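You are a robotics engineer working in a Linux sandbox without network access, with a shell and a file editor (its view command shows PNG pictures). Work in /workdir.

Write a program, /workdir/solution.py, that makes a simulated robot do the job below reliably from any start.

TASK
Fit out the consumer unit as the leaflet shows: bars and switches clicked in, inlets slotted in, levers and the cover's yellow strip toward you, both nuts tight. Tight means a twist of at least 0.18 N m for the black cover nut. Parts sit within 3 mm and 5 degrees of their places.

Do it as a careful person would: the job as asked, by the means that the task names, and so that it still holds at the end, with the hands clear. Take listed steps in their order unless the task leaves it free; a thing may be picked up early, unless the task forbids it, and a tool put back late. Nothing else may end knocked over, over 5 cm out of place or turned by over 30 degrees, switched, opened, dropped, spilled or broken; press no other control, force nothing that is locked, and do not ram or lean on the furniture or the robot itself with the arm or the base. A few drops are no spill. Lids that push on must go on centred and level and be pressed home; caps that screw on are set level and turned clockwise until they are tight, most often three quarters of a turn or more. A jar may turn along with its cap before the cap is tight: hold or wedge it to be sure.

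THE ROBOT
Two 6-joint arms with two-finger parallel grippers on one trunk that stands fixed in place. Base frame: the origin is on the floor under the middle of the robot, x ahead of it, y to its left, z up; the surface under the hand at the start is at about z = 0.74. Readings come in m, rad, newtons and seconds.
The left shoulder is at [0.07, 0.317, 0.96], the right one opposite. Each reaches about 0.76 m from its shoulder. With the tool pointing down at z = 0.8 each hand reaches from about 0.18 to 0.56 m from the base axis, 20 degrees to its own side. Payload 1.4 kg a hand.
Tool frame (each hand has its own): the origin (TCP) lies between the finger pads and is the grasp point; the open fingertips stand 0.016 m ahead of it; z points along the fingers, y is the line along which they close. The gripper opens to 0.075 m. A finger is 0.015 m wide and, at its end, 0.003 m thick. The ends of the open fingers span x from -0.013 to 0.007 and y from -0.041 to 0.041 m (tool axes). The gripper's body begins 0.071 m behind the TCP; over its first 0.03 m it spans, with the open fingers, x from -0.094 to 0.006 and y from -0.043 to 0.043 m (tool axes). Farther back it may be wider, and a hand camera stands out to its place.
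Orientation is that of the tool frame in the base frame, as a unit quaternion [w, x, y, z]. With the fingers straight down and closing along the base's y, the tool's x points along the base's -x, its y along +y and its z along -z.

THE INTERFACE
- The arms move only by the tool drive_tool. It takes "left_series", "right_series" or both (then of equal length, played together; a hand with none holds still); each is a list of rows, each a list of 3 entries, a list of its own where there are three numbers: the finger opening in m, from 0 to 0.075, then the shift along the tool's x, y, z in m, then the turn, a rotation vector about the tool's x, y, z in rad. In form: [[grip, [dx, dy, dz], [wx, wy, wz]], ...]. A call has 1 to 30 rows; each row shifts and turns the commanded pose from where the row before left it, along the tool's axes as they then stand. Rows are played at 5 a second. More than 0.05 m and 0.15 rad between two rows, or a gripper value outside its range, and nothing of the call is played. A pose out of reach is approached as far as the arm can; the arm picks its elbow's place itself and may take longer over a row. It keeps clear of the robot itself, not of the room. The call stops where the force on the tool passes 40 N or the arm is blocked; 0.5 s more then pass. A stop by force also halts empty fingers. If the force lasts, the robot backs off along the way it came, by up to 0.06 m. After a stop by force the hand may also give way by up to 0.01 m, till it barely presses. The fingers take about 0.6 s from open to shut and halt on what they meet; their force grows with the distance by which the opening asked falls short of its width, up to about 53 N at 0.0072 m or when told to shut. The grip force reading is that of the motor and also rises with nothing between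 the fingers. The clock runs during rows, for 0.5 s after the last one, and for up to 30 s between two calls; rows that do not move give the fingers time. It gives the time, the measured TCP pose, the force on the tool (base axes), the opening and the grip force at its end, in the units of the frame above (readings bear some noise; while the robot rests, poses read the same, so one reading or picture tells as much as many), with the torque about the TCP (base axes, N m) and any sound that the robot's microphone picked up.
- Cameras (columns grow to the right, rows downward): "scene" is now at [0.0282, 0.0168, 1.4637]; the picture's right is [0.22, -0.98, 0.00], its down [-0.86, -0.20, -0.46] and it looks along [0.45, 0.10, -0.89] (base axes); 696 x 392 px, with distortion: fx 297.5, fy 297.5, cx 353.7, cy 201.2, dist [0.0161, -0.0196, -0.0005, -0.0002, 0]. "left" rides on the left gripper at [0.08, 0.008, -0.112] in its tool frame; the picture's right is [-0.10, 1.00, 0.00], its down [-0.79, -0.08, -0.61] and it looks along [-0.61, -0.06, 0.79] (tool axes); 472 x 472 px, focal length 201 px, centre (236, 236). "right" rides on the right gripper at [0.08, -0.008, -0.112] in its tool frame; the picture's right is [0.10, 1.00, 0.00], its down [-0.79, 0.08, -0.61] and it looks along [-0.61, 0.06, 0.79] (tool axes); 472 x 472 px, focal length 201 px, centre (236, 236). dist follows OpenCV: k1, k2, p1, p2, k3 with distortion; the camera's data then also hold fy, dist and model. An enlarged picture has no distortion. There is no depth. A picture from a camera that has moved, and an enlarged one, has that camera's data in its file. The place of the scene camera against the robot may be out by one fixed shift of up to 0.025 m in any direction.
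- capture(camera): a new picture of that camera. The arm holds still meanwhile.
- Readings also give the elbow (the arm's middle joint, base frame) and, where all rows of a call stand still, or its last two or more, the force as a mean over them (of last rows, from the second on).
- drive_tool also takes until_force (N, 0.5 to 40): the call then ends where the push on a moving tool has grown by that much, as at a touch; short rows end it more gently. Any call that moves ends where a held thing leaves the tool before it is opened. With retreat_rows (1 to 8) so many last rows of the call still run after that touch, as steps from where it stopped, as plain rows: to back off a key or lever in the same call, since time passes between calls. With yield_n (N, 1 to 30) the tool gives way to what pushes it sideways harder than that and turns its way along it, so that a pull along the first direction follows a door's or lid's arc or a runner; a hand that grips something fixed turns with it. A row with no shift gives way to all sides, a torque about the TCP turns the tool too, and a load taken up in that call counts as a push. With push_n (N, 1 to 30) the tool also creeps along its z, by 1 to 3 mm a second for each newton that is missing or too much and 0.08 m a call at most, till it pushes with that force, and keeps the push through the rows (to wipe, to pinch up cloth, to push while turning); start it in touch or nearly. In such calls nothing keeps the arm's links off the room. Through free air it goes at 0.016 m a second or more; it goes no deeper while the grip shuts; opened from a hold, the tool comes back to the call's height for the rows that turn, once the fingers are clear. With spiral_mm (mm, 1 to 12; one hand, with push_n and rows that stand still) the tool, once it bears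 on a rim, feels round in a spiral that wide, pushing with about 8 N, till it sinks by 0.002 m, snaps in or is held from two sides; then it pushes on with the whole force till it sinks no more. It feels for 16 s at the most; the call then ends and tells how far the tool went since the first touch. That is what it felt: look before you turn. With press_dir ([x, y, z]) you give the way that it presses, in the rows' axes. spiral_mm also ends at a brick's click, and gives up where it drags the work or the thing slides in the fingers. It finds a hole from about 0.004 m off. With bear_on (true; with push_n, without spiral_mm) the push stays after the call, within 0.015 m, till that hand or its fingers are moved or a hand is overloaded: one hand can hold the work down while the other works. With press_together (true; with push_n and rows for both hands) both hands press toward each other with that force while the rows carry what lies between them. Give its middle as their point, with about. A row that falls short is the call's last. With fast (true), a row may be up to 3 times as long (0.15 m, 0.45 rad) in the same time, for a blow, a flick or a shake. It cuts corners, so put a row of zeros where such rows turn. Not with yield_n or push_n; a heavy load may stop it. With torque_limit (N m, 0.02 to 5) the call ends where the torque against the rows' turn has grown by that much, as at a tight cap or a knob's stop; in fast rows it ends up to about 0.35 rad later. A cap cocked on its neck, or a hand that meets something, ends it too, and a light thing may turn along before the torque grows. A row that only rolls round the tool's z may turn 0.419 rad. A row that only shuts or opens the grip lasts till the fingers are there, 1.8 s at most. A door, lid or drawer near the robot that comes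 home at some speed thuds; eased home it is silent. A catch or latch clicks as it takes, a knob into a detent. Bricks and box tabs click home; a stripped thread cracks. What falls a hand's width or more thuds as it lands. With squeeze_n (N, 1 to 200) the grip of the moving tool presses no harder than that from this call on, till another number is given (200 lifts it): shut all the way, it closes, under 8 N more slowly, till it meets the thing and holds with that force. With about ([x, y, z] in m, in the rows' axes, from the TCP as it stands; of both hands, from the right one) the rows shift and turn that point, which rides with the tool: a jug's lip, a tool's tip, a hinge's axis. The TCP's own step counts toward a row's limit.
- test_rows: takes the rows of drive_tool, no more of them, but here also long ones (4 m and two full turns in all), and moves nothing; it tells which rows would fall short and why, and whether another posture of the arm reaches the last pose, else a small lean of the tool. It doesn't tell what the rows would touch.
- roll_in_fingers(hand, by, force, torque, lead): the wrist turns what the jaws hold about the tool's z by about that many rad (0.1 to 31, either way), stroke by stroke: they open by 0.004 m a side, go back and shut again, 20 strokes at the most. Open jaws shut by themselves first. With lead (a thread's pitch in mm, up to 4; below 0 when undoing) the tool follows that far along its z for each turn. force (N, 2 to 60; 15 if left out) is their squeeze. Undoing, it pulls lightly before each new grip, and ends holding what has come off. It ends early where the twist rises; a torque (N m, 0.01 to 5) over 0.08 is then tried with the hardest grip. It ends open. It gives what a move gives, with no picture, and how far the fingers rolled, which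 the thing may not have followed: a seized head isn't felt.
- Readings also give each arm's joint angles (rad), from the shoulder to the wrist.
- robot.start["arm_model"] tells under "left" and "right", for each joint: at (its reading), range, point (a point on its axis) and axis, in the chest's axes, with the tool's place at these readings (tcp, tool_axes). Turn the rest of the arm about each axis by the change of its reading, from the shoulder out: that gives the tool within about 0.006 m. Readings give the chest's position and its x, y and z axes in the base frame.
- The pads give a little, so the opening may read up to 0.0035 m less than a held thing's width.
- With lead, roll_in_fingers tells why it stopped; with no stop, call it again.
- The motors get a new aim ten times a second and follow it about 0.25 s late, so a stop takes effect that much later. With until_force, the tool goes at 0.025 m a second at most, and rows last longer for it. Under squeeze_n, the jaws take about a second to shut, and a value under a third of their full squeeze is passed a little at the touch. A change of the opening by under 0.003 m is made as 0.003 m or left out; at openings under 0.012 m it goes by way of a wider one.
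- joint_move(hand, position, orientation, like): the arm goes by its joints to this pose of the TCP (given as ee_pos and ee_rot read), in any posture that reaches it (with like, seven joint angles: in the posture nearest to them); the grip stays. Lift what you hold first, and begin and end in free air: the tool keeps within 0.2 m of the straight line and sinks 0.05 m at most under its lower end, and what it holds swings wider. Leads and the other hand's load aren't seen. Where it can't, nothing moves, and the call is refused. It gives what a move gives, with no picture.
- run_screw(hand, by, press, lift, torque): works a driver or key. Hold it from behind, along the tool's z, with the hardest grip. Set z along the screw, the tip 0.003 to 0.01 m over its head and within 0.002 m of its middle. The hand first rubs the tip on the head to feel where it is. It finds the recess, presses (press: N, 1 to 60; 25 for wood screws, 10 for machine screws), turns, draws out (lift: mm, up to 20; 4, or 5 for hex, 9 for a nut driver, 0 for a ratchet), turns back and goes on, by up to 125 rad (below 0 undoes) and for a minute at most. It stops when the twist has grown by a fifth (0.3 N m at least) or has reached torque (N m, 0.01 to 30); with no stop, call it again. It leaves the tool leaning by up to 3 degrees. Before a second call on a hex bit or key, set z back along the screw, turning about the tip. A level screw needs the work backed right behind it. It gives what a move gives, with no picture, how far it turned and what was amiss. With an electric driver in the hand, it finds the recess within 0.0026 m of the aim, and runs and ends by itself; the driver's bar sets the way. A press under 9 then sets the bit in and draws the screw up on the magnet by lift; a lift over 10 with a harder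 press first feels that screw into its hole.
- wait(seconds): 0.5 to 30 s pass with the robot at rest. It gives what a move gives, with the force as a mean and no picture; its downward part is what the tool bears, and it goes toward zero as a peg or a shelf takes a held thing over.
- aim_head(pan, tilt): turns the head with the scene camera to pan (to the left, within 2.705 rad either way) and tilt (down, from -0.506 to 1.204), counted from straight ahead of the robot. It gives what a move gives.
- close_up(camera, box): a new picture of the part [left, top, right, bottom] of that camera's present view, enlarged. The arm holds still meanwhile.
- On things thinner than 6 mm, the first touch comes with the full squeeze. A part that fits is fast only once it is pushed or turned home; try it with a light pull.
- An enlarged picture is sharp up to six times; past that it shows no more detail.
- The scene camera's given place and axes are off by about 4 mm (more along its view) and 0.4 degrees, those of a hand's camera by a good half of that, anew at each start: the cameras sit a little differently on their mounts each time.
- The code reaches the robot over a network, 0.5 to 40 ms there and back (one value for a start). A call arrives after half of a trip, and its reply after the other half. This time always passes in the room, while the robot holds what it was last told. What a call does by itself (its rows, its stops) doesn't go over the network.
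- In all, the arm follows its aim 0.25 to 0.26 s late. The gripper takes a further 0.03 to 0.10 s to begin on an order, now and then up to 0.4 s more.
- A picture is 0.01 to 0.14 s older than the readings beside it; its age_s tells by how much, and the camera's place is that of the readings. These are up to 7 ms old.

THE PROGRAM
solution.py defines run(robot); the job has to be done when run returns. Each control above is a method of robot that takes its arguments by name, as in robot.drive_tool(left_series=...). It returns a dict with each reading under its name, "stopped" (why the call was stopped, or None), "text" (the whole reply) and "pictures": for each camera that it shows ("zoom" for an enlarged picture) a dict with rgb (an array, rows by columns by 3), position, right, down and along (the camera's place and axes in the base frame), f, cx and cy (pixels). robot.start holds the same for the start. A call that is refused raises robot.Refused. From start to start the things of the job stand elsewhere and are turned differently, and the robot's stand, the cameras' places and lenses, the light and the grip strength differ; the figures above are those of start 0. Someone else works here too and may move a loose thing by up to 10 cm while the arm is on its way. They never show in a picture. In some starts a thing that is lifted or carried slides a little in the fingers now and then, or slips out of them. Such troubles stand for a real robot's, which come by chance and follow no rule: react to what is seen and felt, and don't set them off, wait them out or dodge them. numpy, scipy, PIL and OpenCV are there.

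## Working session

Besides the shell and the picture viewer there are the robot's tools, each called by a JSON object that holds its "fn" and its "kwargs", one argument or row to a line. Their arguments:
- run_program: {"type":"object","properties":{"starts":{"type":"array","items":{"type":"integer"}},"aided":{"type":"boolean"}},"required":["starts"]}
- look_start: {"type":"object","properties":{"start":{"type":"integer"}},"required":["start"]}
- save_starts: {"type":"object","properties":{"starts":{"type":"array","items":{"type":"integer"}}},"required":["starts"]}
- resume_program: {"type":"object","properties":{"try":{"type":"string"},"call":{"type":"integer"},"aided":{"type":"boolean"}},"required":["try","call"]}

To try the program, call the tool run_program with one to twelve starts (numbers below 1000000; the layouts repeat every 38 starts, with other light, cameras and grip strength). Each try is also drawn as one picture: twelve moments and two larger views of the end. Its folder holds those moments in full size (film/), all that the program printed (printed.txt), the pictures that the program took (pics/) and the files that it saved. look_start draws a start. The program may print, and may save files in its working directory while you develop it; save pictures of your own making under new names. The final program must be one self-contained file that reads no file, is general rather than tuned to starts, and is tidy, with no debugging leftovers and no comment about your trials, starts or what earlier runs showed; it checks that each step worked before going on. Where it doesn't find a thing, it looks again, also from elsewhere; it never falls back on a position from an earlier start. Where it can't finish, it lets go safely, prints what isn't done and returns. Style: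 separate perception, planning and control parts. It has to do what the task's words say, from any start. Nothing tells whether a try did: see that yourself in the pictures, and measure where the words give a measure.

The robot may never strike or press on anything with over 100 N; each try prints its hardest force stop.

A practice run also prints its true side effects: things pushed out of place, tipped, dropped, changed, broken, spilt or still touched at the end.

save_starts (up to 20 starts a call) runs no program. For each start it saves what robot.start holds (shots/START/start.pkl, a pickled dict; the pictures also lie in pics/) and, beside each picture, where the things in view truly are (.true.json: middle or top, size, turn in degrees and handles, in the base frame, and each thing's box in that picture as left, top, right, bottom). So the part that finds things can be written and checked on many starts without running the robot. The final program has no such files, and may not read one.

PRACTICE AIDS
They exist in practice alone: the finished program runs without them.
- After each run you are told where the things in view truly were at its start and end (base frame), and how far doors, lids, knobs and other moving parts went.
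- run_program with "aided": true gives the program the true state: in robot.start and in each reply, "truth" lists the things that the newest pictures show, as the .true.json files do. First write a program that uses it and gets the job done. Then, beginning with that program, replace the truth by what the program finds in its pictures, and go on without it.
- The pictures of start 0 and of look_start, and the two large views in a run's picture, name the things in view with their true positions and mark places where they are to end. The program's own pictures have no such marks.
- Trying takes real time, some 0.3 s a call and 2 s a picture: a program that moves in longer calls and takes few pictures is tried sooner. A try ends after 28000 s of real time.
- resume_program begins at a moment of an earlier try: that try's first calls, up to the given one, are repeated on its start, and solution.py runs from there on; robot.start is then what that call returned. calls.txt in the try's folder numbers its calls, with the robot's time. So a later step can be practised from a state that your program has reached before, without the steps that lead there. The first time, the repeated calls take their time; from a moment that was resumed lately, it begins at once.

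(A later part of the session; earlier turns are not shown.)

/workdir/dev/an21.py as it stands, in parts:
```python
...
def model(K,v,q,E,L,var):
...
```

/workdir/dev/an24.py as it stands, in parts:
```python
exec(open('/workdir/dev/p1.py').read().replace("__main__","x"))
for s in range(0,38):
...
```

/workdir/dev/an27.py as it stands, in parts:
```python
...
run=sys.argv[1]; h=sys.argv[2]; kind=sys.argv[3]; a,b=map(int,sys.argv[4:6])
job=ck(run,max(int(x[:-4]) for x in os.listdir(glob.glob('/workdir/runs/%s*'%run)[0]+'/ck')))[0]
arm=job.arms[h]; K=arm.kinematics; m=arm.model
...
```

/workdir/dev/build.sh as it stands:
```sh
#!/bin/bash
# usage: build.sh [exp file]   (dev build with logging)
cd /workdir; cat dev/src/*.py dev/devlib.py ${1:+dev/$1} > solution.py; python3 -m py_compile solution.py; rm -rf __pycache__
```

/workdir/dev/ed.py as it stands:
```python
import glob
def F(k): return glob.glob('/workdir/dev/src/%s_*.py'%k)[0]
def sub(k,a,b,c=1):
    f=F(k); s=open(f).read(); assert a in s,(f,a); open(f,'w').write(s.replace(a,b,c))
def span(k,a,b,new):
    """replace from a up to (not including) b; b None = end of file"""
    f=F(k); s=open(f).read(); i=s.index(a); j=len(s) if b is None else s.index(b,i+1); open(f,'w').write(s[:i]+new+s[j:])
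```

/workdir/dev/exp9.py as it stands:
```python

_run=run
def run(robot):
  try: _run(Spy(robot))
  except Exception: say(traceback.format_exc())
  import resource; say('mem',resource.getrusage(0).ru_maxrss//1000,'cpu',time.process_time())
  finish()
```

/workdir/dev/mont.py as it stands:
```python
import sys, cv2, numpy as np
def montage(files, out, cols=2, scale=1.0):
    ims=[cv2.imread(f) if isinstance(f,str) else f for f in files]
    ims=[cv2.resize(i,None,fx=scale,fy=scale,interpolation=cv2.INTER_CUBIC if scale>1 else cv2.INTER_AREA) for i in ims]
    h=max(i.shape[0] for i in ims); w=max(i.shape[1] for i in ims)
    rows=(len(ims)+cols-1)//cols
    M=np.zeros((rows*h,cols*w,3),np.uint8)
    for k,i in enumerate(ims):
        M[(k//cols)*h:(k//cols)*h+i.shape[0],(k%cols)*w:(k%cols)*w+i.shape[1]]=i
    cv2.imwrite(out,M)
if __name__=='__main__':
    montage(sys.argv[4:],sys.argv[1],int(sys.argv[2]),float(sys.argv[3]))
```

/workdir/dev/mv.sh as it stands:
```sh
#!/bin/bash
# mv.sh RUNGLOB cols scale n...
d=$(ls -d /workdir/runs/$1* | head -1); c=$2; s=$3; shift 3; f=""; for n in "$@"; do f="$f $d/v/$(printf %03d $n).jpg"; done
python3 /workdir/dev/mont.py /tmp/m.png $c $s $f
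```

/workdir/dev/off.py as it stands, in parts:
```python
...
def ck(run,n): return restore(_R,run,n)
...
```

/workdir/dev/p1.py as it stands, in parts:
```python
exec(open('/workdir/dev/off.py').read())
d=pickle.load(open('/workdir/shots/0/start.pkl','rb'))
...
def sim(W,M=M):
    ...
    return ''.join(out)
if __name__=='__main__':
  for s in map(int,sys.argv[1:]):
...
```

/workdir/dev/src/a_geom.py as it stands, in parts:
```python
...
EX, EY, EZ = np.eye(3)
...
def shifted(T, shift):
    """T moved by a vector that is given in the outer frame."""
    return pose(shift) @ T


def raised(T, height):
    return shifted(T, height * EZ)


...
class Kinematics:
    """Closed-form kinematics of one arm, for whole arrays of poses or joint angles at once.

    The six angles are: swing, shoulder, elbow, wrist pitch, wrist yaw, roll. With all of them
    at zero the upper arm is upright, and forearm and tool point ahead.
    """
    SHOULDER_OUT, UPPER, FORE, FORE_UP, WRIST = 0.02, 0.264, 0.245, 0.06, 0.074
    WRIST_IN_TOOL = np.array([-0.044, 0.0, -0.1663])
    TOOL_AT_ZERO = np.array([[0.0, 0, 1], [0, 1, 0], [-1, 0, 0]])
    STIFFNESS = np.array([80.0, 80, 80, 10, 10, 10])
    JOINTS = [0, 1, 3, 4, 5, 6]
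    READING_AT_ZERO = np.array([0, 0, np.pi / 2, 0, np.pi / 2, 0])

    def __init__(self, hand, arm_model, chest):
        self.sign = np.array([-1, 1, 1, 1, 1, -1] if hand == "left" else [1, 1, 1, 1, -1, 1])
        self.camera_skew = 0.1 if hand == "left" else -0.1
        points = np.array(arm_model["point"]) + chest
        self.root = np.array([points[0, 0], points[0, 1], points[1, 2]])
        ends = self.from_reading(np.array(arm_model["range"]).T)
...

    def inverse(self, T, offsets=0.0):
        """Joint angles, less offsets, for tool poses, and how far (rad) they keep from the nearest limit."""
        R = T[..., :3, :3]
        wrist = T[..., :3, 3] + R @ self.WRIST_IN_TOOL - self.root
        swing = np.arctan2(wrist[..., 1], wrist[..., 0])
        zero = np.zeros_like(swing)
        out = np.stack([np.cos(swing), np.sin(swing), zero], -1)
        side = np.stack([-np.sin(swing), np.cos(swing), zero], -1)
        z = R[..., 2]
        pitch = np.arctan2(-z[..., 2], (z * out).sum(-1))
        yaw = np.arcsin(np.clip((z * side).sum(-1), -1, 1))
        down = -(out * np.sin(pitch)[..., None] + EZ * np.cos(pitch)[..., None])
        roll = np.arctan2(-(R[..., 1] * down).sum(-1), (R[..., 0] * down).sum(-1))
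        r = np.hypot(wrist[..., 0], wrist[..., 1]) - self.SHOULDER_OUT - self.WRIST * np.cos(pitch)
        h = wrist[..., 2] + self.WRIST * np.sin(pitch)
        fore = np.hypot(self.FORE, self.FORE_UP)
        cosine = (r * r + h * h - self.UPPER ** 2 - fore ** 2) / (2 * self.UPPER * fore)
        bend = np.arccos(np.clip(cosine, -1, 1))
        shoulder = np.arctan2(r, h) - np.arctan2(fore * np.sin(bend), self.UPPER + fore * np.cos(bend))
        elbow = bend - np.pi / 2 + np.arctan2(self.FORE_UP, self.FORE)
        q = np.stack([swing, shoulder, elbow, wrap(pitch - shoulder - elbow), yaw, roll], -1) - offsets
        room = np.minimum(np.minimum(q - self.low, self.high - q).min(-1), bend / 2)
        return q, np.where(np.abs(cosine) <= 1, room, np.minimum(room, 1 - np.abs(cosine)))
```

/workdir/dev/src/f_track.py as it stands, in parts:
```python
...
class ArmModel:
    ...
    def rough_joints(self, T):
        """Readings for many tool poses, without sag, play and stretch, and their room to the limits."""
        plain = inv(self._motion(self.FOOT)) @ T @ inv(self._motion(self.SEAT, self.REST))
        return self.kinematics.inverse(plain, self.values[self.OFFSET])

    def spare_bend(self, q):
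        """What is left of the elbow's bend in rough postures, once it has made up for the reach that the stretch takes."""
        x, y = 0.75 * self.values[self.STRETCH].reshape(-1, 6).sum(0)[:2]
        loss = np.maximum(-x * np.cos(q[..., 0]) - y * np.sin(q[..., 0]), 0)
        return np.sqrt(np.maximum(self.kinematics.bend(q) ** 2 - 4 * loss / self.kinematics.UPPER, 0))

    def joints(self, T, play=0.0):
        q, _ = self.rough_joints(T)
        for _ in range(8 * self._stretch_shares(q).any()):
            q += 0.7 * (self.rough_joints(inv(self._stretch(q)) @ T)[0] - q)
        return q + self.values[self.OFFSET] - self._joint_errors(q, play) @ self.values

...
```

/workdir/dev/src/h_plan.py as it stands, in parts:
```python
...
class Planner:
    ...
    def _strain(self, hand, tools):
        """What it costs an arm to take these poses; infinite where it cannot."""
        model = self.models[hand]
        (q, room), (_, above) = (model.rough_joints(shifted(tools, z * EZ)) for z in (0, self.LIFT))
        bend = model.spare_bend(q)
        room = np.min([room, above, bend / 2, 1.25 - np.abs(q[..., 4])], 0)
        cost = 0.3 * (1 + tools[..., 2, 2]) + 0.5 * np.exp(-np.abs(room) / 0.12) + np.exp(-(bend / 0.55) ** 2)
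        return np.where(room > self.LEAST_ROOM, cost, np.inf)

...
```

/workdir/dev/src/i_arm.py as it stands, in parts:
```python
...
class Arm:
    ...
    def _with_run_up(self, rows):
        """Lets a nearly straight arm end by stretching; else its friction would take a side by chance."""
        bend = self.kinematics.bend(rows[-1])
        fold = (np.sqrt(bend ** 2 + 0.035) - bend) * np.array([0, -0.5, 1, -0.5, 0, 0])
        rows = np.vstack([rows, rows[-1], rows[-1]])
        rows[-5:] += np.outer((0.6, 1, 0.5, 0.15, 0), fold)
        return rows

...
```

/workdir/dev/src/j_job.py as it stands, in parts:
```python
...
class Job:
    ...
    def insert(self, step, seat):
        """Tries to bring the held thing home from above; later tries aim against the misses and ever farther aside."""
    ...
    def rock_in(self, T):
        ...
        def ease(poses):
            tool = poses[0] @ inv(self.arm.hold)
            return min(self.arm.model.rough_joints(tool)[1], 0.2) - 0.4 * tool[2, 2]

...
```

```bash
cd /workdir/dev && cat > /tmp/e.py <<'EOF'
import sys; sys.path.insert(0,'/workdir/dev')
from ed import *
span('f','    def spare_bend(','    def joints(self','''    def reach(self, T):
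        """The same, but allowing for the length that a stretched arm loses."""
        q, room = self.rough_joints(T)
        x, y = self.values[self.STRETCH].reshape(-1, 6).sum(0)[:2]
        loss = 2 * np.maximum(-x * np.cos(q[..., 0]) - y * np.sin(q[..., 0]), 0) / Kinematics.UPPER
        bend = self.kinematics.bend(q)
        spare = np.sqrt(np.maximum(bend ** 2 + loss ** 2 - 2 * loss, 0))
        q = q + np.minimum(spare + loss - bend, 0)[..., None] * Kinematics.FOLD
        return q, np.min([room, spare / 2, self.kinematics.room(q, self.values[self.OFFSET])], 0)

''')
sub('a','''    JOINTS = [0, 1, 3''','''    FOLD = np.array([0, -0.5, 1, -0.5, 0, 0])  # bends the elbow and keeps the directions of arm and tool
    JOINTS = [0, 1, 3''')
sub('a','''    def inverse(self''','''    def room(self, q, offsets):
        """How far (rad) the readings, and the true angles as well, keep from the nearest limit."""
        return np.minimum(q + np.minimum(offsets, 0) - self.low, self.high - q - np.maximum(offsets, 0)).min(-1)

    def inverse(self''')
sub('a','for tool poses, and how far (rad) they keep from the nearest limit."""','for tool poses, and their room; a straight elbow is a limit, too."""')
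sub('a','room = np.minimum(np.minimum(q - self.low, self.high - q).min(-1), bend / 2)','room = np.minimum(self.room(q, offsets), bend / 2)')
sub('a','def inverse(self, T, offsets=0.0)','def inverse(self, T, offsets)')
sub('i','np.array([0, -0.5, 1, -0.5, 0, 0])','Kinematics.FOLD')
span('h','''        (q, room), (_, above) = (model.rough_joints(shifted(tools, z * EZ)) for z in (0, self.LIFT))
        bend''','''        cost = 0.3''','''        (q, room), (_, above) = (model.reach(raised(tools, z)) for z in (0, self.LIFT))
        room, bend = np.min([room, above, 1.25 - np.abs(q[..., 4])], 0), model.kinematics.bend(q)
''')
sub('j','self.arm.model.rough_joints(tool)[1], 0.2)','self.arm.model.reach(tool)[1], 0.2)')
EOF
python3 /tmp/e.py; grep -n "inverse(" src/*.py; cat > p3.py <<'EOF'
# offline planner with the learned arm models of a run
exec(open('/workdir/dev/p1.py').read().replace("__main__","x"))
for run in sys.argv[1:]:
    cks=sorted(int(x[:-4]) for x in os.listdir(glob.glob('/workdir/runs/%s*'%run)[0]+'/ck'))
    job=ck(run,cks[0])[0]; MM_={h:a.model for h,a in ck(run,cks[-1])[0].arms.items()}
    for m in MM_.values():
        m.values=np.r_[m.values,np.zeros(54-len(m.values))]
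    class Keep(dict):
        def values(s): return [] if s.pop('first',0) else dict.values(s)
    print(run,sim(job.world,Keep(MM_,first=1)),flush=True)
EOF
(python3 p3.py 049_start81 049_start110 049_start86 > /tmp/a.txt &  python3 p3.py 049_start105 049_start90 049_start102 > /tmp/b.txt; wait); cat /tmp/a.txt /tmp/b.txt
```

```text
src/a_geom.py:170:    def inverse(self, T, offsets):
src/f_track.py:59:        return self.kinematics.inverse(plain, self.values[self.OFFSET])
049_start81  1:lL10/1.3 2:llL25/1.6 3:lllR0/1.1 4:R35x/2.0 5:R25/1.7 6:R25x/1.9 7:R30x/2.0 8:lR35/2.2 9:lR35/2.0 10:R20/1.6 11:R30/1.8 12:lR0/1.3 13:~lR35/1.9 14:lR0/1.2 15:lR0/1.2 16:lR5/1.3 17:R5/1.2 18:L15/1.2 19:R0/1.0
049_start110  1:llL0/1.1 2:lL0/1.1 3:llL5/1.2 4:L5/1.1 5:L15/1.8 6:rL25/1.3 7:L35/2.7 8:lL0/1.1 9:lL0/1.0 10:L0/1.1 11:L0/1.2 12:L0/1.2 13:llL10/1.1 14:L15/1.4 15:L15/1.6 16:<11>L20/2.3 17:R35/2.3 18:L0/1.0 19:L25/1.3
049_start86  1:llL5/1.2 2:llR0/1.1 3:<11>lR5/1.2 4:L35x/2.0 5:R35x/2.0 6:R20/1.4 7:R10/1.2 8:lL10/1.3 9:rR20/1.4 10:L30/2.2 11:R35/2.2 12:lR15/1.6 13:l(br)llR10/1.2 14:R40/2.3 15:lR5/1.4 16:lR0/1.3 17:R5/1.3 18:L10/1.2 19:lR0/1.0
049_start105  1:lrR0/1.2 2:lR0/1.2 3:lrR0/1.1 4:R20/1.6 5:R15/1.3 6:R10/1.2 7:R35x/2.3 8:lR15/1.2 9:llR10/1.2 10:R20/1.9 11:lR5/1.4 12:lR0/1.3 13:l(br)lR10/1.1 14:R35/2.0 15:lR0/1.2 16:lR0/1.1 17:R5/1.3 18:R25/1.2 19:R20/1.2
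049_start90  1:lR10/1.3 2:llL5/1.2 3:llR0/1.1 4:L10/1.5 5:R25/1.3 6:R15/1.2 7:lR10/1.1 8:lL5/1.1 9:L15/1.3 10:L15/1.5 11:L20/1.6 12:L20/1.7 13:lrR10/1.1 14:lR10/1.6 15:lR10/1.6 16:lR10/1.6 17:R5/1.1 18:L0/1.1 19:lR0/1.0
049_start102  1:rrR10/1.3 2:rR5/1.2 3:rR5/1.2 4:L40x/2.4 5:R35x/2.1 6:R25/2.0 7:R25x/1.9 8:lrL20/1.5 9:lR25/1.5 10:lR5/1.5 11:lR5/1.4 12:lR5/1.4 13:<11>lR5/1.2 14:lR0/1.2 15:lR0/1.2 16:lR0/1.2 17:R25/1.7 18:L25/1.2 19:lR5/1.1
```

```bash
cd /workdir/dev && python3 - <<'EOF' > /tmp/list.txt
import glob,os
best={}
for d in sorted(glob.glob('/workdir/runs/0[34]*')):
    n=d.split('/')[-1]
    if os.path.exists(d+'/ck') and len(os.listdir(d+'/ck'))>35 and int(n[:3])>=41: best[int(n.split('start')[1])%38]=n
print('\n'.join(n for k,n in sorted(best.items()) if not n.startswith('049')))
EOF
wc -l /tmp/list.txt; (timeout 3000 python3 p3.py $(awk 'NR%2' /tmp/list.txt) > /tmp/a.txt 2>&1 & timeout 3000 python3 p3.py $(awk 'NR%2==0' /tmp/list.txt) > /tmp/b.txt 2>&1; wait); cat /tmp/a.txt /tmp/b.txt | grep -c start; grep -h '\*\*\|Error' /tmp/a.txt /tmp/b.txt; grep -ho ' [0-9]*:[^ ]*/[3-9]\.[0-9]' /tmp/a.txt /tmp/b.txt
```

```text
22 /tmp/list.txt
Still running in the background as job /tmp/bash_jobs.1000/08d937259067 (pid 15927).
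```

```bash
cat /tmp/bash_jobs.1000/08d937259067/stdout; cd /workdir/dev; cp -r src src_s13; ./build.sh exp9.py
```

```text
22 /tmp/list.txt
22
 7:R45x/3.3
 10:L36^9/3.2
 11:L36^9/3.4
 5:R45x/3.1
 11:L31^9/3.1
 12:L36^9/3.3
 10:L31^9/3.1
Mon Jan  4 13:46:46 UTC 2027
```

{"fn": "run_program", "kwargs": {
  "starts": [143,148,119,124,107,108,109,111]
}}

```text
start 143: the program ran to its end; ended at 1870 s after 1067 calls; force stops 0; side effects: none; picture: runs/050_start143/film.png
truly, at the start (base frame, m): cable inlet middle [0.316, -0.165, 0.758], turned 148.0 degrees; cable inlet middle [0.646, -0.122, 0.758], turned 93.0 degrees; cable inlet middle [0.298, -0.064, 0.758], turned 44.0 degrees; cable inlet middle [0.269, -0.215, 0.758], turned -151.0 degrees; white front cover middle [0.409, -0.481, 0.763], turned 1.0 degrees; red main switch middle [0.478, 0.398, 0.758], turned 106.0 degrees; blue earth leakage switch middle [0.727, 0.255, 0.758], turned -173.0 degrees; narrow circuit breaker middle [0.595, -0.004, 0.776], turned -100.0 degrees; narrow circuit breaker middle [0.534, 0.249, 0.776], turned -112.0 degrees; narrow circuit breaker middle [0.406, 0.193, 0.776], turned -75.0 degrees; blue earth leakage switch middle [0.634, 0.138, 0.758], turned 50.0 degrees; narrow circuit breaker middle [0.514, 0.174, 0.776], turned -108.0 degrees; narrow circuit breaker middle [0.5, 0.126, 0.776], turned -85.0 degrees; narrow circuit breaker middle [0.482, 0.042, 0.776], turned -81.0 degrees; green earth bar middle [0.564, 0.334, 0.746], turned 103.0 degrees; blue neutral bar middle [0.412, 0.331, 0.746], turned -7.0 degrees
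truly, at the end (base frame, m): white front cover middle [0.49, -0.171, 0.785], turned -100.0 degrees; red main switch middle [0.505, -0.082, 0.783], turned -100.0 degrees; blue earth leakage switch middle [0.482, -0.208, 0.783], turned -101.0 degrees; narrow circuit breaker middle [0.471, -0.27, 0.783], turned -101.0 degrees; narrow circuit breaker middle [0.477, -0.234, 0.783], turned -101.0 degrees; narrow circuit breaker middle [0.49, -0.163, 0.783], turned -101.0 degrees; blue earth leakage switch middle [0.499, -0.118, 0.783], turned -101.0 degrees; narrow circuit breaker middle [0.474, -0.252, 0.783], turned -101.0 degrees; narrow circuit breaker middle [0.487, -0.181, 0.783], turned -101.0 degrees; narrow circuit breaker middle [0.494, -0.145, 0.783], turned -101.0 degrees; green earth bar middle [0.438, -0.081, 0.756], turned -100.0 degrees; blue neutral bar middle [0.409, -0.239, 0.756], turned 79.0 degrees; black cover nut middle [0.464, -0.308, 0.809], turned 65.0 degrees; black cover nut middle [0.513, -0.036, 0.809], turned 60.0 degrees
Setback at the breaker (part 15): the right arm fell short: stopped in row 6 (right hand): the held thing left the tool; the commanded pose is now the measured one.
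The consumer unit is fitted out.

start 148: the program ran to its end; ended at 1638 s after 980 calls; force stops 0; side effects: none; picture: runs/050_start148/film.png
truly, at the start (base frame, m): cable inlet middle [0.556, 0.235, 0.758], turned -97.0 degrees; cable inlet middle [0.271, 0.258, 0.758], turned -92.0 degrees; cable inlet middle [0.61, 0.024, 0.758], turned 171.0 degrees; cable inlet middle [0.547, -0.08, 0.758], turned -172.0 degrees; white front cover middle [0.525, -0.286, 0.763], turned 161.0 degrees; red main switch middle [0.622, 0.458, 0.758], turned 177.0 degrees; blue earth leakage switch middle [0.35, 0.601, 0.758], turned 153.0 degrees; narrow circuit breaker middle [0.513, 0.321, 0.776], turned -47.0 degrees; narrow circuit breaker middle [0.466, 0.466, 0.776], turned -71.0 degrees; narrow circuit breaker middle [0.333, 0.438, 0.776], turned -85.0 degrees; blue earth leakage switch middle [0.196, 0.404, 0.758], turned 171.0 degrees; narrow circuit breaker middle [0.313, 0.386, 0.776], turned -83.0 degrees; narrow circuit breaker middle [0.414, 0.4, 0.776], turned -86.0 degrees; narrow circuit breaker middle [0.392, 0.323, 0.776], turned -71.0 degrees; green earth bar middle [0.297, 0.152, 0.746], turned 70.0 degrees; blue neutral bar middle [0.465, 0.534, 0.746], turned -128.0 degrees
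truly, at the end (base frame, m): cable inlet middle [0.54, 0.138, 0.762], turned -80.0 degrees; cable inlet middle [0.559, 0.028, 0.762], turned 99.0 degrees; white front cover middle [0.466, 0.097, 0.785], turned -80.0 degrees; red main switch middle [0.45, 0.186, 0.782], turned -80.0 degrees; blue earth leakage switch middle [0.456, 0.151, 0.783], turned -80.0 degrees; narrow circuit breaker middle [0.477, 0.034, 0.783], turned -80.0 degrees; narrow circuit breaker middle [0.467, 0.088, 0.783], turned -80.0 degrees; narrow circuit breaker middle [0.483, -0.002, 0.783], turned -80.0 degrees; blue earth leakage switch middle [0.472, 0.061, 0.783], turned -80.0 degrees; narrow circuit breaker middle [0.464, 0.106, 0.783], turned -81.0 degrees; narrow circuit breaker middle [0.48, 0.016, 0.783], turned -80.0 degrees; narrow circuit breaker middle [0.461, 0.124, 0.783], turned -81.0 degrees; green earth bar middle [0.387, 0.164, 0.756], turned -80.0 degrees; black cover nut middle [0.489, -0.039, 0.809], turned 90.0 degrees; black cover nut middle [0.442, 0.233, 0.809], turned 152.0 degrees
Setback at the inlet (part 6): the inlet does not go into its place.
The consumer unit is fitted out.

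start 119: the program ran to its end; ended at 1832 s after 1005 calls; force stops 0; side effects: none; picture: runs/050_start119/film.png
truly, at the start (base frame, m): cable inlet middle [0.296, 0.21, 0.758], turned -30.0 degrees; cable inlet middle [0.306, -0.163, 0.758], turned -93.0 degrees; cable inlet middle [0.306, -0.013, 0.758], turned -144.0 degrees; cable inlet middle [0.388, -0.207, 0.758], turned -79.0 degrees; white front cover middle [0.449, -0.471, 0.763], turned 180.0 degrees; red main switch middle [0.6, 0.217, 0.758], turned 53.0 degrees; blue earth leakage switch middle [0.588, 0.411, 0.758], turned 81.0 degrees; narrow circuit breaker middle [0.645, 0.062, 0.776], turned -50.0 degrees; narrow circuit breaker middle [0.427, 0.368, 0.776], turned -61.0 degrees; narrow circuit breaker middle [0.414, 0.274, 0.776], turned -89.0 degrees; blue earth leakage switch middle [0.735, 0.183, 0.758], turned -41.0 degrees; narrow circuit breaker middle [0.352, 0.15, 0.776], turned -75.0 degrees; narrow circuit breaker middle [0.447, 0.197, 0.776], turned -89.0 degrees; narrow circuit breaker middle [0.323, 0.077, 0.776], turned -79.0 degrees; green earth bar middle [0.298, 0.35, 0.746], turned 163.0 degrees; blue neutral bar middle [0.506, 0.122, 0.746], turned 161.0 degrees
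truly, at the end (base frame, m): cable inlet middle [0.573, -0.18, 0.762], turned -90.0 degrees; cable inlet middle [0.572, -0.012, 0.762], turned 91.0 degrees; white front cover middle [0.493, -0.096, 0.785], turned -90.0 degrees; red main switch middle [0.492, -0.006, 0.783], turned -90.0 degrees; blue earth leakage switch middle [0.492, -0.042, 0.783], turned -89.0 degrees; narrow circuit breaker middle [0.493, -0.197, 0.783], turned -90.0 degrees; narrow circuit breaker middle [0.493, -0.161, 0.782], turned -90.0 degrees; narrow circuit breaker middle [0.493, -0.106, 0.783], turned -90.0 degrees; blue earth leakage switch middle [0.493, -0.133, 0.783], turned -89.0 degrees; narrow circuit breaker middle [0.492, -0.088, 0.783], turned -89.0 degrees; narrow circuit breaker middle [0.493, -0.179, 0.783], turned -90.0 degrees; narrow circuit breaker middle [0.492, -0.07, 0.783], turned -90.0 degrees; green earth bar middle [0.426, -0.017, 0.756], turned -89.0 degrees; blue neutral bar middle [0.427, -0.177, 0.756], turned 91.0 degrees; blue neutral bar middle [0.426, -0.097, 0.756], turned -89.0 degrees; black cover nut middle [0.494, -0.235, 0.809], turned -90.0 degrees
Setback at the neutral bar (part 2): the fingers did not close on the neutral bar.
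The consumer unit is fitted out.

start 124: the program ran to its end; ended at 2099 s after 1231 calls; force stops 0; side effects: none; picture: runs/050_start124/film.png
truly, at the start (base frame, m): cable inlet middle [0.294, -0.107, 0.758], turned 34.0 degrees; cable inlet middle [0.373, -0.043, 0.758], turned 118.0 degrees; cable inlet middle [0.316, -0.017, 0.758], turned 149.0 degrees; cable inlet middle [0.302, -0.219, 0.758], turned 36.0 degrees; white front cover middle [0.429, -0.47, 0.763], turned 132.0 degrees; red main switch middle [0.697, 0.389, 0.758], turned -174.0 degrees; blue earth leakage switch middle [0.731, 0.24, 0.758], turned 45.0 degrees; narrow circuit breaker middle [0.581, 0.176, 0.776], turned -73.0 degrees; narrow circuit breaker middle [0.581, 0.36, 0.776], turned -69.0 degrees; narrow circuit breaker middle [0.538, 0.299, 0.776], turned -109.0 degrees; blue earth leakage switch middle [0.355, 0.214, 0.758], turned -180.0 degrees; narrow circuit breaker middle [0.574, 0.24, 0.776], turned -107.0 degrees; narrow circuit breaker middle [0.466, 0.208, 0.776], turned -78.0 degrees; narrow circuit breaker middle [0.473, 0.151, 0.776], turned -107.0 degrees; green earth bar middle [0.432, 0.42, 0.746], turned 53.0 degrees; blue neutral bar middle [0.365, 0.12, 0.746], turned -14.0 degrees
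truly, at the end (base frame, m): cable inlet middle [0.558, -0.162, 0.762], turned -96.0 degrees; cable inlet middle [0.572, -0.05, 0.762], turned 83.0 degrees; cable inlet middle [0.579, 0.005, 0.762], turned -97.0 degrees; cable inlet middle [0.565, -0.106, 0.762], turned -97.0 degrees; white front cover middle [0.489, -0.068, 0.785], turned -97.0 degrees; red main switch middle [0.5, 0.022, 0.783], turned -97.0 degrees; blue earth leakage switch middle [0.485, -0.105, 0.783], turned -98.0 degrees; narrow circuit breaker middle [0.477, -0.168, 0.783], turned -97.0 degrees; narrow circuit breaker middle [0.479, -0.15, 0.783], turned -98.0 degrees; narrow circuit breaker middle [0.488, -0.077, 0.783], turned -97.0 degrees; blue earth leakage switch middle [0.496, -0.014, 0.782], turned -97.0 degrees; narrow circuit breaker middle [0.481, -0.132, 0.783], turned -98.0 degrees; narrow circuit breaker middle [0.492, -0.041, 0.783], turned -98.0 degrees; narrow circuit breaker middle [0.49, -0.059, 0.783], turned -98.0 degrees; blue neutral bar middle [0.414, -0.14, 0.756], turned 83.0 degrees; blue neutral bar middle [0.424, -0.06, 0.756], turned 83.0 degrees
Setback at the neutral bar (part 3): the neutral bar is not where it should be.
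Setback at the leakage switch (part 13): the left arm fell short: stopped in row 8 (left hand): the held thing left the tool; the commanded pose is now the measured one.
Setback at the breaker (part 14): something is in the way of the breaker.
Setback at the breaker (part 14): the right arm fell short: stopped in row 7 (right hand): the held thing left the tool; the commanded pose is now the measured one.
Setback at the breaker (part 16): the left arm fell short: stopped in row 9 (left hand): the held thing left the tool; the commanded pose is now the measured one.
The consumer unit is fitted out.

start 107: the program ran to its end; ended at 2068 s after 1162 calls; force stops 0; side effects: none; picture: runs/050_start107/film.png
truly, at the start (base frame, m): cable inlet middle [0.414, -0.012, 0.758], turned 78.0 degrees; cable inlet middle [0.424, -0.134, 0.758], turned -72.0 degrees; cable inlet middle [0.604, -0.283, 0.758], turned -43.0 degrees; cable inlet middle [0.715, -0.212, 0.758], turned -153.0 degrees; white front cover middle [0.475, -0.426, 0.763], turned 102.0 degrees; red main switch middle [0.609, 0.433, 0.758], turned -164.0 degrees; blue earth leakage switch middle [0.34, 0.2, 0.758], turned 168.0 degrees; narrow circuit breaker middle [0.691, 0.175, 0.776], turned -83.0 degrees; narrow circuit breaker middle [0.472, 0.355, 0.776], turned -78.0 degrees; narrow circuit breaker middle [0.491, 0.304, 0.776], turned -85.0 degrees; blue earth leakage switch middle [0.631, 0.247, 0.758], turned 78.0 degrees; narrow circuit breaker middle [0.442, 0.24, 0.776], turned -71.0 degrees; narrow circuit breaker middle [0.486, 0.195, 0.776], turned -83.0 degrees; narrow circuit breaker middle [0.52, 0.157, 0.776], turned -91.0 degrees; green earth bar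 middle [0.429, 0.471, 0.746], turned 147.0 degrees; blue neutral bar middle [0.309, 0.359, 0.746], turned 89.0 degrees
truly, at the end (base frame, m): white front cover middle [0.56, -0.055, 0.785], turned -81.0 degrees; red main switch middle [0.544, 0.034, 0.783], turned -81.0 degrees; blue earth leakage switch middle [0.55, -0.002, 0.783], turned -81.0 degrees; narrow circuit breaker middle [0.576, -0.155, 0.783], turned -81.0 degrees; narrow circuit breaker middle [0.561, -0.065, 0.783], turned -80.0 degrees; narrow circuit breaker middle [0.57, -0.119, 0.783], turned -81.0 degrees; blue earth leakage switch middle [0.565, -0.092, 0.783], turned -81.0 degrees; narrow circuit breaker middle [0.555, -0.029, 0.783], turned -81.0 degrees; narrow circuit breaker middle [0.558, -0.047, 0.783], turned -81.0 degrees; narrow circuit breaker middle [0.573, -0.137, 0.783], turned -80.0 degrees; green earth bar middle [0.481, 0.012, 0.756], turned -81.0 degrees; black cover nut middle [0.582, -0.192, 0.809], turned -154.0 degrees; black cover nut middle [0.537, 0.08, 0.809], turned -5.0 degrees
The consumer unit is fitted out.

start 108: the program ran to its end; ended at 1884 s after 1039 calls; force stops 0; side effects: none; picture: runs/050_start108/film.png
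truly, at the start (base frame, m): cable inlet middle [0.323, -0.15, 0.758], turned -96.0 degrees; cable inlet middle [0.263, -0.255, 0.758], turned 7.0 degrees; cable inlet middle [0.276, -0.199, 0.758], turned 31.0 degrees; cable inlet middle [0.349, 0.064, 0.758], turned 110.0 degrees; white front cover middle [0.371, -0.509, 0.763], turned 142.0 degrees; red main switch middle [0.773, 0.204, 0.758], turned -161.0 degrees; blue earth leakage switch middle [0.641, 0.222, 0.776], turned -98.0 degrees; narrow circuit breaker middle [0.655, 0.025, 0.776], turned -118.0 degrees; narrow circuit breaker middle [0.43, 0.249, 0.776], turned -115.0 degrees; narrow circuit breaker middle [0.643, 0.282, 0.776], turned -86.0 degrees; blue earth leakage switch middle [0.663, 0.118, 0.776], turned -102.0 degrees; narrow circuit breaker middle [0.535, 0.226, 0.776], turned -90.0 degrees; narrow circuit breaker middle [0.542, 0.161, 0.776], turned -125.0 degrees; narrow circuit breaker middle [0.555, 0.099, 0.776], turned -96.0 degrees; green earth bar middle [0.358, 0.162, 0.746], turned -77.0 degrees; blue neutral bar middle [0.457, 0.169, 0.746], turned -69.0 degrees
truly, at the end (base frame, m): cable inlet middle [0.565, -0.157, 0.762], turned 76.0 degrees; white front cover middle [0.493, -0.111, 0.785], turned -104.0 degrees; red main switch middle [0.514, -0.022, 0.783], turned -104.0 degrees; blue earth leakage switch middle [0.506, -0.058, 0.783], turned -104.0 degrees; narrow circuit breaker middle [0.47, -0.208, 0.783], turned -104.0 degrees; narrow circuit breaker middle [0.499, -0.084, 0.783], turned -103.0 degrees; narrow circuit breaker middle [0.474, -0.19, 0.783], turned -104.0 degrees; blue earth leakage switch middle [0.485, -0.146, 0.783], turned -104.0 degrees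; narrow circuit breaker middle [0.495, -0.102, 0.783], turned -104.0 degrees; narrow circuit breaker middle [0.491, -0.119, 0.783], turned -104.0 degrees; narrow circuit breaker middle [0.478, -0.173, 0.783], turned -104.0 degrees; green earth bar middle [0.448, -0.017, 0.756], turned 76.0 degrees; blue neutral bar middle [0.41, -0.173, 0.756], turned 76.0 degrees; black cover nut middle [0.525, 0.024, 0.809], turned 153.0 degrees; black cover nut middle [0.461, -0.245, 0.809], turned 69.0 degrees
The consumer unit is fitted out.

start 109: the program ran to its end; ended at 1883 s after 1021 calls; force stops 0; side effects: none; picture: runs/050_start109/film.png
truly, at the start (base frame, m): cable inlet middle [0.412, 0.05, 0.758], turned -151.0 degrees; cable inlet middle [0.417, 0.112, 0.758], turned 142.0 degrees; cable inlet middle [0.38, 0.172, 0.758], turned -94.0 degrees; cable inlet middle [0.424, -0.014, 0.758], turned -166.0 degrees; white front cover middle [0.545, -0.325, 0.763], turned -21.0 degrees; red main switch middle [0.651, 0.419, 0.776], turned -90.0 degrees; blue earth leakage switch middle [0.671, 0.323, 0.776], turned -116.0 degrees; narrow circuit breaker middle [0.59, 0.214, 0.776], turned -70.0 degrees; narrow circuit breaker middle [0.485, 0.385, 0.776], turned -72.0 degrees; narrow circuit breaker middle [0.44, 0.326, 0.776], turned -78.0 degrees; blue earth leakage switch middle [0.327, 0.396, 0.758], turned 172.0 degrees; narrow circuit breaker middle [0.408, 0.273, 0.776], turned -67.0 degrees; narrow circuit breaker middle [0.557, 0.272, 0.776], turned -54.0 degrees; narrow circuit breaker middle [0.451, 0.183, 0.776], turned -104.0 degrees; green earth bar middle [0.32, 0.308, 0.746], turned 74.0 degrees; blue neutral bar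 middle [0.44, 0.46, 0.746], turned 74.0 degrees
truly, at the end (base frame, m): white front cover middle [0.558, -0.028, 0.785], turned -83.0 degrees; red main switch middle [0.546, 0.062, 0.783], turned -82.0 degrees; blue earth leakage switch middle [0.551, 0.025, 0.783], turned -82.0 degrees; narrow circuit breaker middle [0.568, -0.11, 0.783], turned -83.0 degrees; narrow circuit breaker middle [0.566, -0.092, 0.783], turned -83.0 degrees; narrow circuit breaker middle [0.571, -0.128, 0.783], turned -83.0 degrees; blue earth leakage switch middle [0.563, -0.065, 0.783], turned -83.0 degrees; narrow circuit breaker middle [0.554, -0.002, 0.783], turned -82.0 degrees; narrow circuit breaker middle [0.559, -0.038, 0.783], turned -82.0 degrees; narrow circuit breaker middle [0.557, -0.02, 0.783], turned -82.0 degrees; blue neutral bar middle [0.503, -0.116, 0.756], turned -83.0 degrees; black cover nut middle [0.54, 0.108, 0.809], turned -160.0 degrees; black cover nut middle [0.575, -0.166, 0.809], turned -154.0 degrees
Setback at the breaker (part 11): the left arm fell short: stopped in row 6 (left hand): the held thing left the tool; the commanded pose is now the measured one.
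The consumer unit is fitted out.

start 111: the program ran to its end; ended at 1895 s after 1096 calls; force stops 0; side effects: none; picture: runs/050_start111/film.png
truly, at the start (base frame, m): cable inlet middle [0.248, 0.396, 0.758], turned -145.0 degrees; cable inlet middle [0.293, -0.146, 0.758], turned -154.0 degrees; cable inlet middle [0.61, 0.052, 0.758], turned 129.0 degrees; cable inlet middle [0.325, 0.143, 0.758], turned -47.0 degrees; white front cover middle [0.549, -0.359, 0.763], turned -57.0 degrees; red main switch middle [0.503, 0.51, 0.758], turned 176.0 degrees; blue earth leakage switch middle [0.262, 0.542, 0.758], turned 65.0 degrees; narrow circuit breaker middle [0.505, 0.228, 0.776], turned -80.0 degrees; narrow circuit breaker middle [0.397, 0.496, 0.776], turned -111.0 degrees; narrow circuit breaker middle [0.365, 0.405, 0.776], turned -116.0 degrees; blue earth leakage switch middle [0.64, 0.298, 0.758], turned -90.0 degrees; narrow circuit breaker middle [0.344, 0.344, 0.776], turned -83.0 degrees; narrow circuit breaker middle [0.334, 0.299, 0.776], turned -72.0 degrees; narrow circuit breaker middle [0.41, 0.257, 0.776], turned -87.0 degrees; green earth bar middle [0.233, 0.274, 0.746], turned -160.0 degrees; blue neutral bar middle [0.461, 0.333, 0.746], turned -89.0 degrees
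truly, at the end (base frame, m): cable inlet middle [0.539, 0.018, 0.762], turned -84.0 degrees; white front cover middle [0.457, 0.038, 0.785], turned -84.0 degrees; red main switch middle [0.447, 0.128, 0.783], turned -84.0 degrees; blue earth leakage switch middle [0.451, 0.092, 0.783], turned -84.0 degrees; narrow circuit breaker middle [0.463, -0.026, 0.783], turned -84.0 degrees; narrow circuit breaker middle [0.467, -0.062, 0.783], turned -84.0 degrees; narrow circuit breaker middle [0.465, -0.044, 0.783], turned -84.0 degrees; blue earth leakage switch middle [0.461, 0.001, 0.783], turned -84.0 degrees; narrow circuit breaker middle [0.458, 0.028, 0.783], turned -84.0 degrees; narrow circuit breaker middle [0.454, 0.064, 0.783], turned -84.0 degrees; narrow circuit breaker middle [0.456, 0.046, 0.783], turned -84.0 degrees; black cover nut middle [0.442, 0.174, 0.809], turned -168.0 degrees; black cover nut middle [0.471, -0.1, 0.809], turned -175.0 degrees
Setback at the earth bar (part 1): the fingers did not close on the earth bar.
Setback at the earth bar (part 1): the left arm fell short: stopped in row 9 (left hand): the held thing left the tool; the commanded pose is now the measured one.
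Setback at the neutral bar (part 3): the right arm fell short: stopped in row 6 (right hand): the held thing left the tool; the commanded pose is now the measured one.
Setback at the leakage switch (part 13): the fingers did not get round the leakage switch.
The consumer unit is fitted out.
```

```bash
cd /workdir/runs; python3 ../dev/open_unit.py 050_start143:0.49:-0.171 050_start148:0.466:0.097 050_start119:0.493:-0.096 050_start124:0.489:-0.068 050_start107:0.56:-0.055 050_start108:0.493:-0.111 050_start109:0.558:-0.028 050_start111:0.457:0.038; awk '/part 6/{f=1} f{print} /TROUBLE/{if(f) exit}' 050_start148/log.txt | grep -v CK | cut -c1-120 | head -34; echo; grep -B14 -A22 "in the way" 050_start124/log.txt | grep -v CK | cut -c1-150
```

```text
 421 inlet (part 6) call 262 inlet [533.6 -96.2 758.0] right 2.42 set down tilt 25 14.80 skew 0 lean 0
 432   look #79 r (0.90,773)  corr [-0.1 -0.2  0.0] 0.1
 434   look #80 r (0.86,510)  corr [ 0.3 -0.4  0.0] 0.1
 434   at [-0.1  0.7  0.5 -0.2 -0.2 -0.1]
 438   look #81 r (0.87,751)  corr [-0.7 -0.3 -1.1] 0.1 held (0.68,98)
 438   hold [-0.1 -0.3 -1.0 -0.1 -0.3  0.3] 13.00 w 0.20
 444   look #82 r (0.85,908)  corr [-0.1 -0.5 -0.2] 0.1 held (0.79,95)
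 447   down [-1.0 -0.3  1.3  0.2  0.1  0.1] w 0.21
 449   look #83 r (0.87,900)  corr [-0.8  0.4  0.3] 0.1
 449   rests (0.90,108)
 451 inlet (part 6) call 283 inlet [279.2 -42.0 758.0] left 1.29 final tilt 25 14.80 skew 0 lean 0
 461   look #84 l (0.93,790)  corr [-0.6  0.4 -0.0] 0.1
 463   look #85 l (0.91,437)  corr [-0.9 -0.0 -0.0] 0.1
 463   at [-0.5 -0.2  0.3 -0.3 -0.1  0.3]
 467   look #86 l (0.90,827)  corr [-0.6  0.5 -0.5] 0.1 held (0.63,89)
 467   hold [ 0.7 -0.2 -0.5  0.2 -0.0  1.3] 13.00 w 0.19
 471   look #87 l (0.79,961)  corr [-1.4  0.9 -0.8] 0.1 held (0.66,86)
 473   look #88 l (0.79,937)  corr [-0.5 -0.1  0.2] 0.1 held (0.63,85)
 476   hover [-2.0  0.3 -1.2  0.2  0.2  0.0]
 477   hover [ 0.7 -0.6  1.6 -0.3  0.0 -0.0]
 482   look #89 l (0.79,868)  corr [-1.1  1.2  0.3] 0.1 held (0.68,74)
 482   seen [-1.7 -0.4 21.6 -0.1 -0.4 -0.4] bend 0.83
 485   look #90 l (0.79,945)  corr [0.4 0.1 0.0] 0.1 held (0.63,98)
 487   hover [ 2.4  0.5  0.2  0.2 -0.0 -0.4]
 488   hover [ 0.5  0.8  0.2  0.1 -0.0  0.1]
 494   look #91 l (0.80,893)  corr [-0.8  0.9  1.0] 0.1 held (0.66,90)
 494   seen [-1.4 -0.5 21.9 -0.3 -0.5 -0.1] bend 0.84
 496   look #92 l (0.80,938)  corr [ 0.4  0.9 -0.9] 0.1 held (0.61,97)
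 499   hover [ 0.5 -0.3 -0.4 -0.2  0.4 -0.1]
 505   look #93 l (0.79,889)  corr [-0.2  0.8  0.6] 0.1 held (0.62,97)
 505   seen [ 3.9  5.5 24.2  0.8 -1.4  0.1] bend 0.83
 507   look #94 l (0.78,951)  corr [-0.1  0.5 -0.6] 0.1 held (0.65,97)
 510   hover [ 0.4 -2.1 -1.2 -0.2 -0.0 -0.2]
 511   hover [ 0.4  1.2  1.2  0.2  0.0 -0.0]

1010 breaker (part 14) call 671 breaker [309.1 -77.4 776.5] right 1.43 final tilt 5 44.20 skew 0 lean 0
1022   look #174 r (0.73,1204)  corr [ 0.3 -0.1 -0.3] 0.1
1024   look #175 r (0.67,809)  corr [ 1.6 -0.7  0.5] 0.2
1024   at [ 1.8  0.7 -0.9 -0.2  0.1  0.3]
1029   look #176 r (0.74,1202)  corr [-0.6  0.7 -0.8] 0.1 held (0.84,114)
1029   hold [ 1.2  0.0 -1.4  0.0 -0.2 -0.1] 43.70 w 0.82
1038   refit 0.32 0.55 False [ 1.6  0.5 -7.3  0.4 -1.8 -0.1]
1038   look #177 r (0.73,1405)  corr [-3.8  3.3  1.7] 0.6 held (0.32,98)
1042   refit 0.33 0.55 False [ 1.5  0.6 -7.5  0.5 -1.6 -0.4]
1042   look #178 r (0.50,1410)  corr [0.2 1.5 0.6] 0.2 held (0.33,96)
1045   hover [-13.8 -58.1  56.7  -9.5   5.2   2.2]
1049   hover [-12.4 -56.6  56.5  -9.4   5.1   2.0]
1052   hover [-12.4 -56.0  56.6  -9.1   4.4   2.2]
1052 TROUBLE something is in the way of the breaker
1062   look #179 r (0.66,1089)  corr [-0.2 -0.2 -0.7] 0.1 held (0.79,116)
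1065   down [ 0.8  0.5  0.5  0.2 -0.1  0.0] w 0.87
1068   look #180 r (0.70,1171)  corr [-0.0 -0.2 -0.3] 0.0
1068   rests (0.88,117)
1080   found [] #181
1082 breaker (part 14) call 716 breaker [308.7 -43.9 776.5] right 1.42 final tilt 5 44.20 skew 0 lean 0
1089   look #182 r (0.69,1117)  corr [-0.2 -0.0 -0.2] 0.1
1091   look #183 r (0.70,701)  corr [ 0.0 -0.7 -0.1] 0.1
1091   at [-0.5  1.7  0.2  0.0 -0.1  0.2]
1095    !! 727 drive_tool stopped in row 7 (right hand): the held thing left the tool; the commanded pose is now the measured one []
1095 TROUBLE the right arm fell short: stopped in row 7 (right hand): the held thing left the tool; the commanded pose is now the measured one
1107   found [('breaker', array([303.9, -40.2, 776.5]), array([0.0, 0.0, 1.0]), (0.83, np.float64(0.97)))] #184
1109 breaker (part 14) call 743 breaker [303.9 -40.2 776.5] right 1.43 final tilt 5 44.20 skew 0 lean 0
1116   look #185 r (0.69,1080)  corr [ 0.3 -0.6 -0.2] 0.1
1119   look #186 r (0.72,708)  corr [-0.3  0.6  0.6] 0.1
1119   at [-1.5  0.5 -0.3 -0.2  0.0 -0.1]
1123   look #187 r (0.68,1065)  corr [-0.4  0.6 -0.3] 0.0 held (0.82,114)
1123   hold [-0.3 -0.0 -1.5 -0.4 -0.2 -0.1] 43.70 w 1.15
1133   refit 0.53 0.64 False [ 1.7 -1.1 -3.9 -0.8  0.1 -0.1]
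1133   look #188 r (0.73,1433)  corr [ 0.5 -0.8  0.4] 0.1 held (0.53,77)
```

View /tmp/chk/open.png

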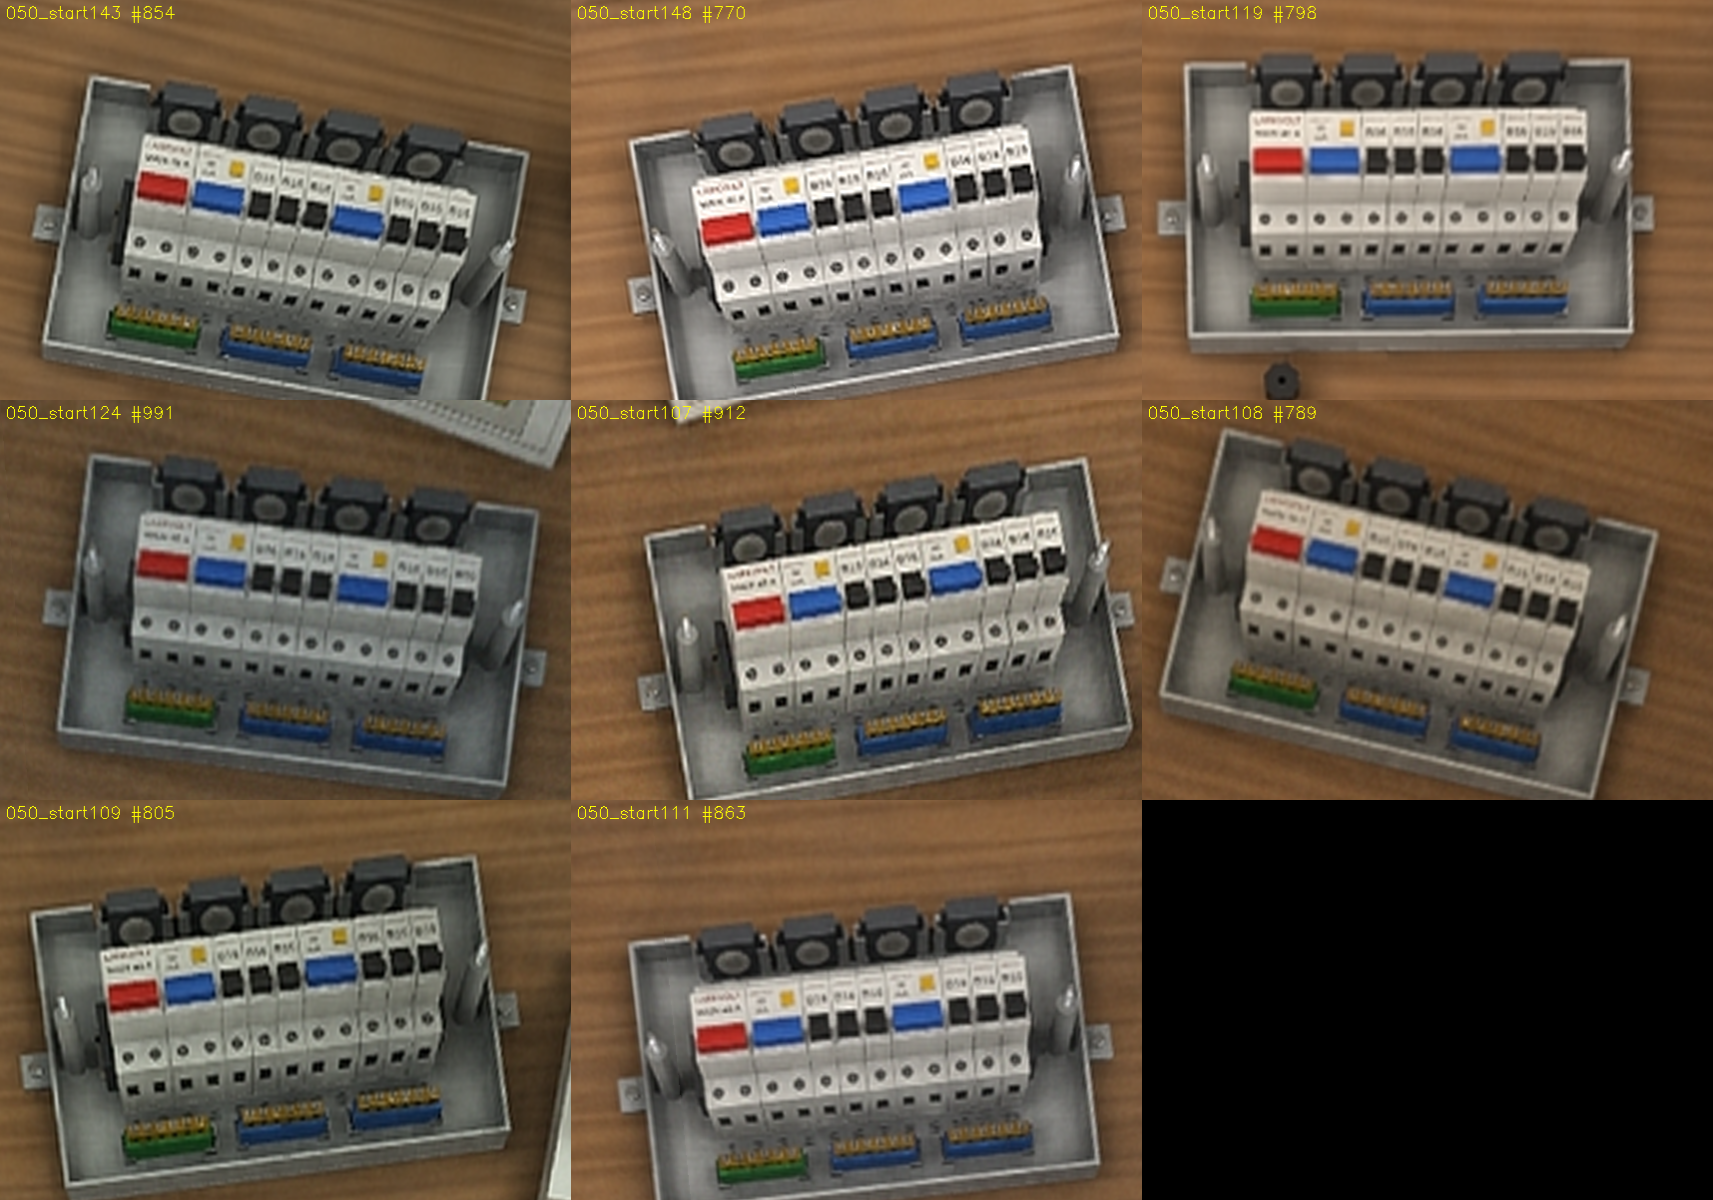

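```bash
cd /workdir/dev && ./mv.sh 050_start124 3 0.55 176 177 178 && cp /tmp/m.png /tmp/m1.png && ./mv.sh 050_start148 3 0.55 88 89 91 && python3 -c "
import cv2,numpy as np; cv2.imwrite('/tmp/m.png',np.vstack([cv2.imread('/tmp/m1.png'),cv2.imread('/tmp/m.png')]))"
```

```text
(no output)
```

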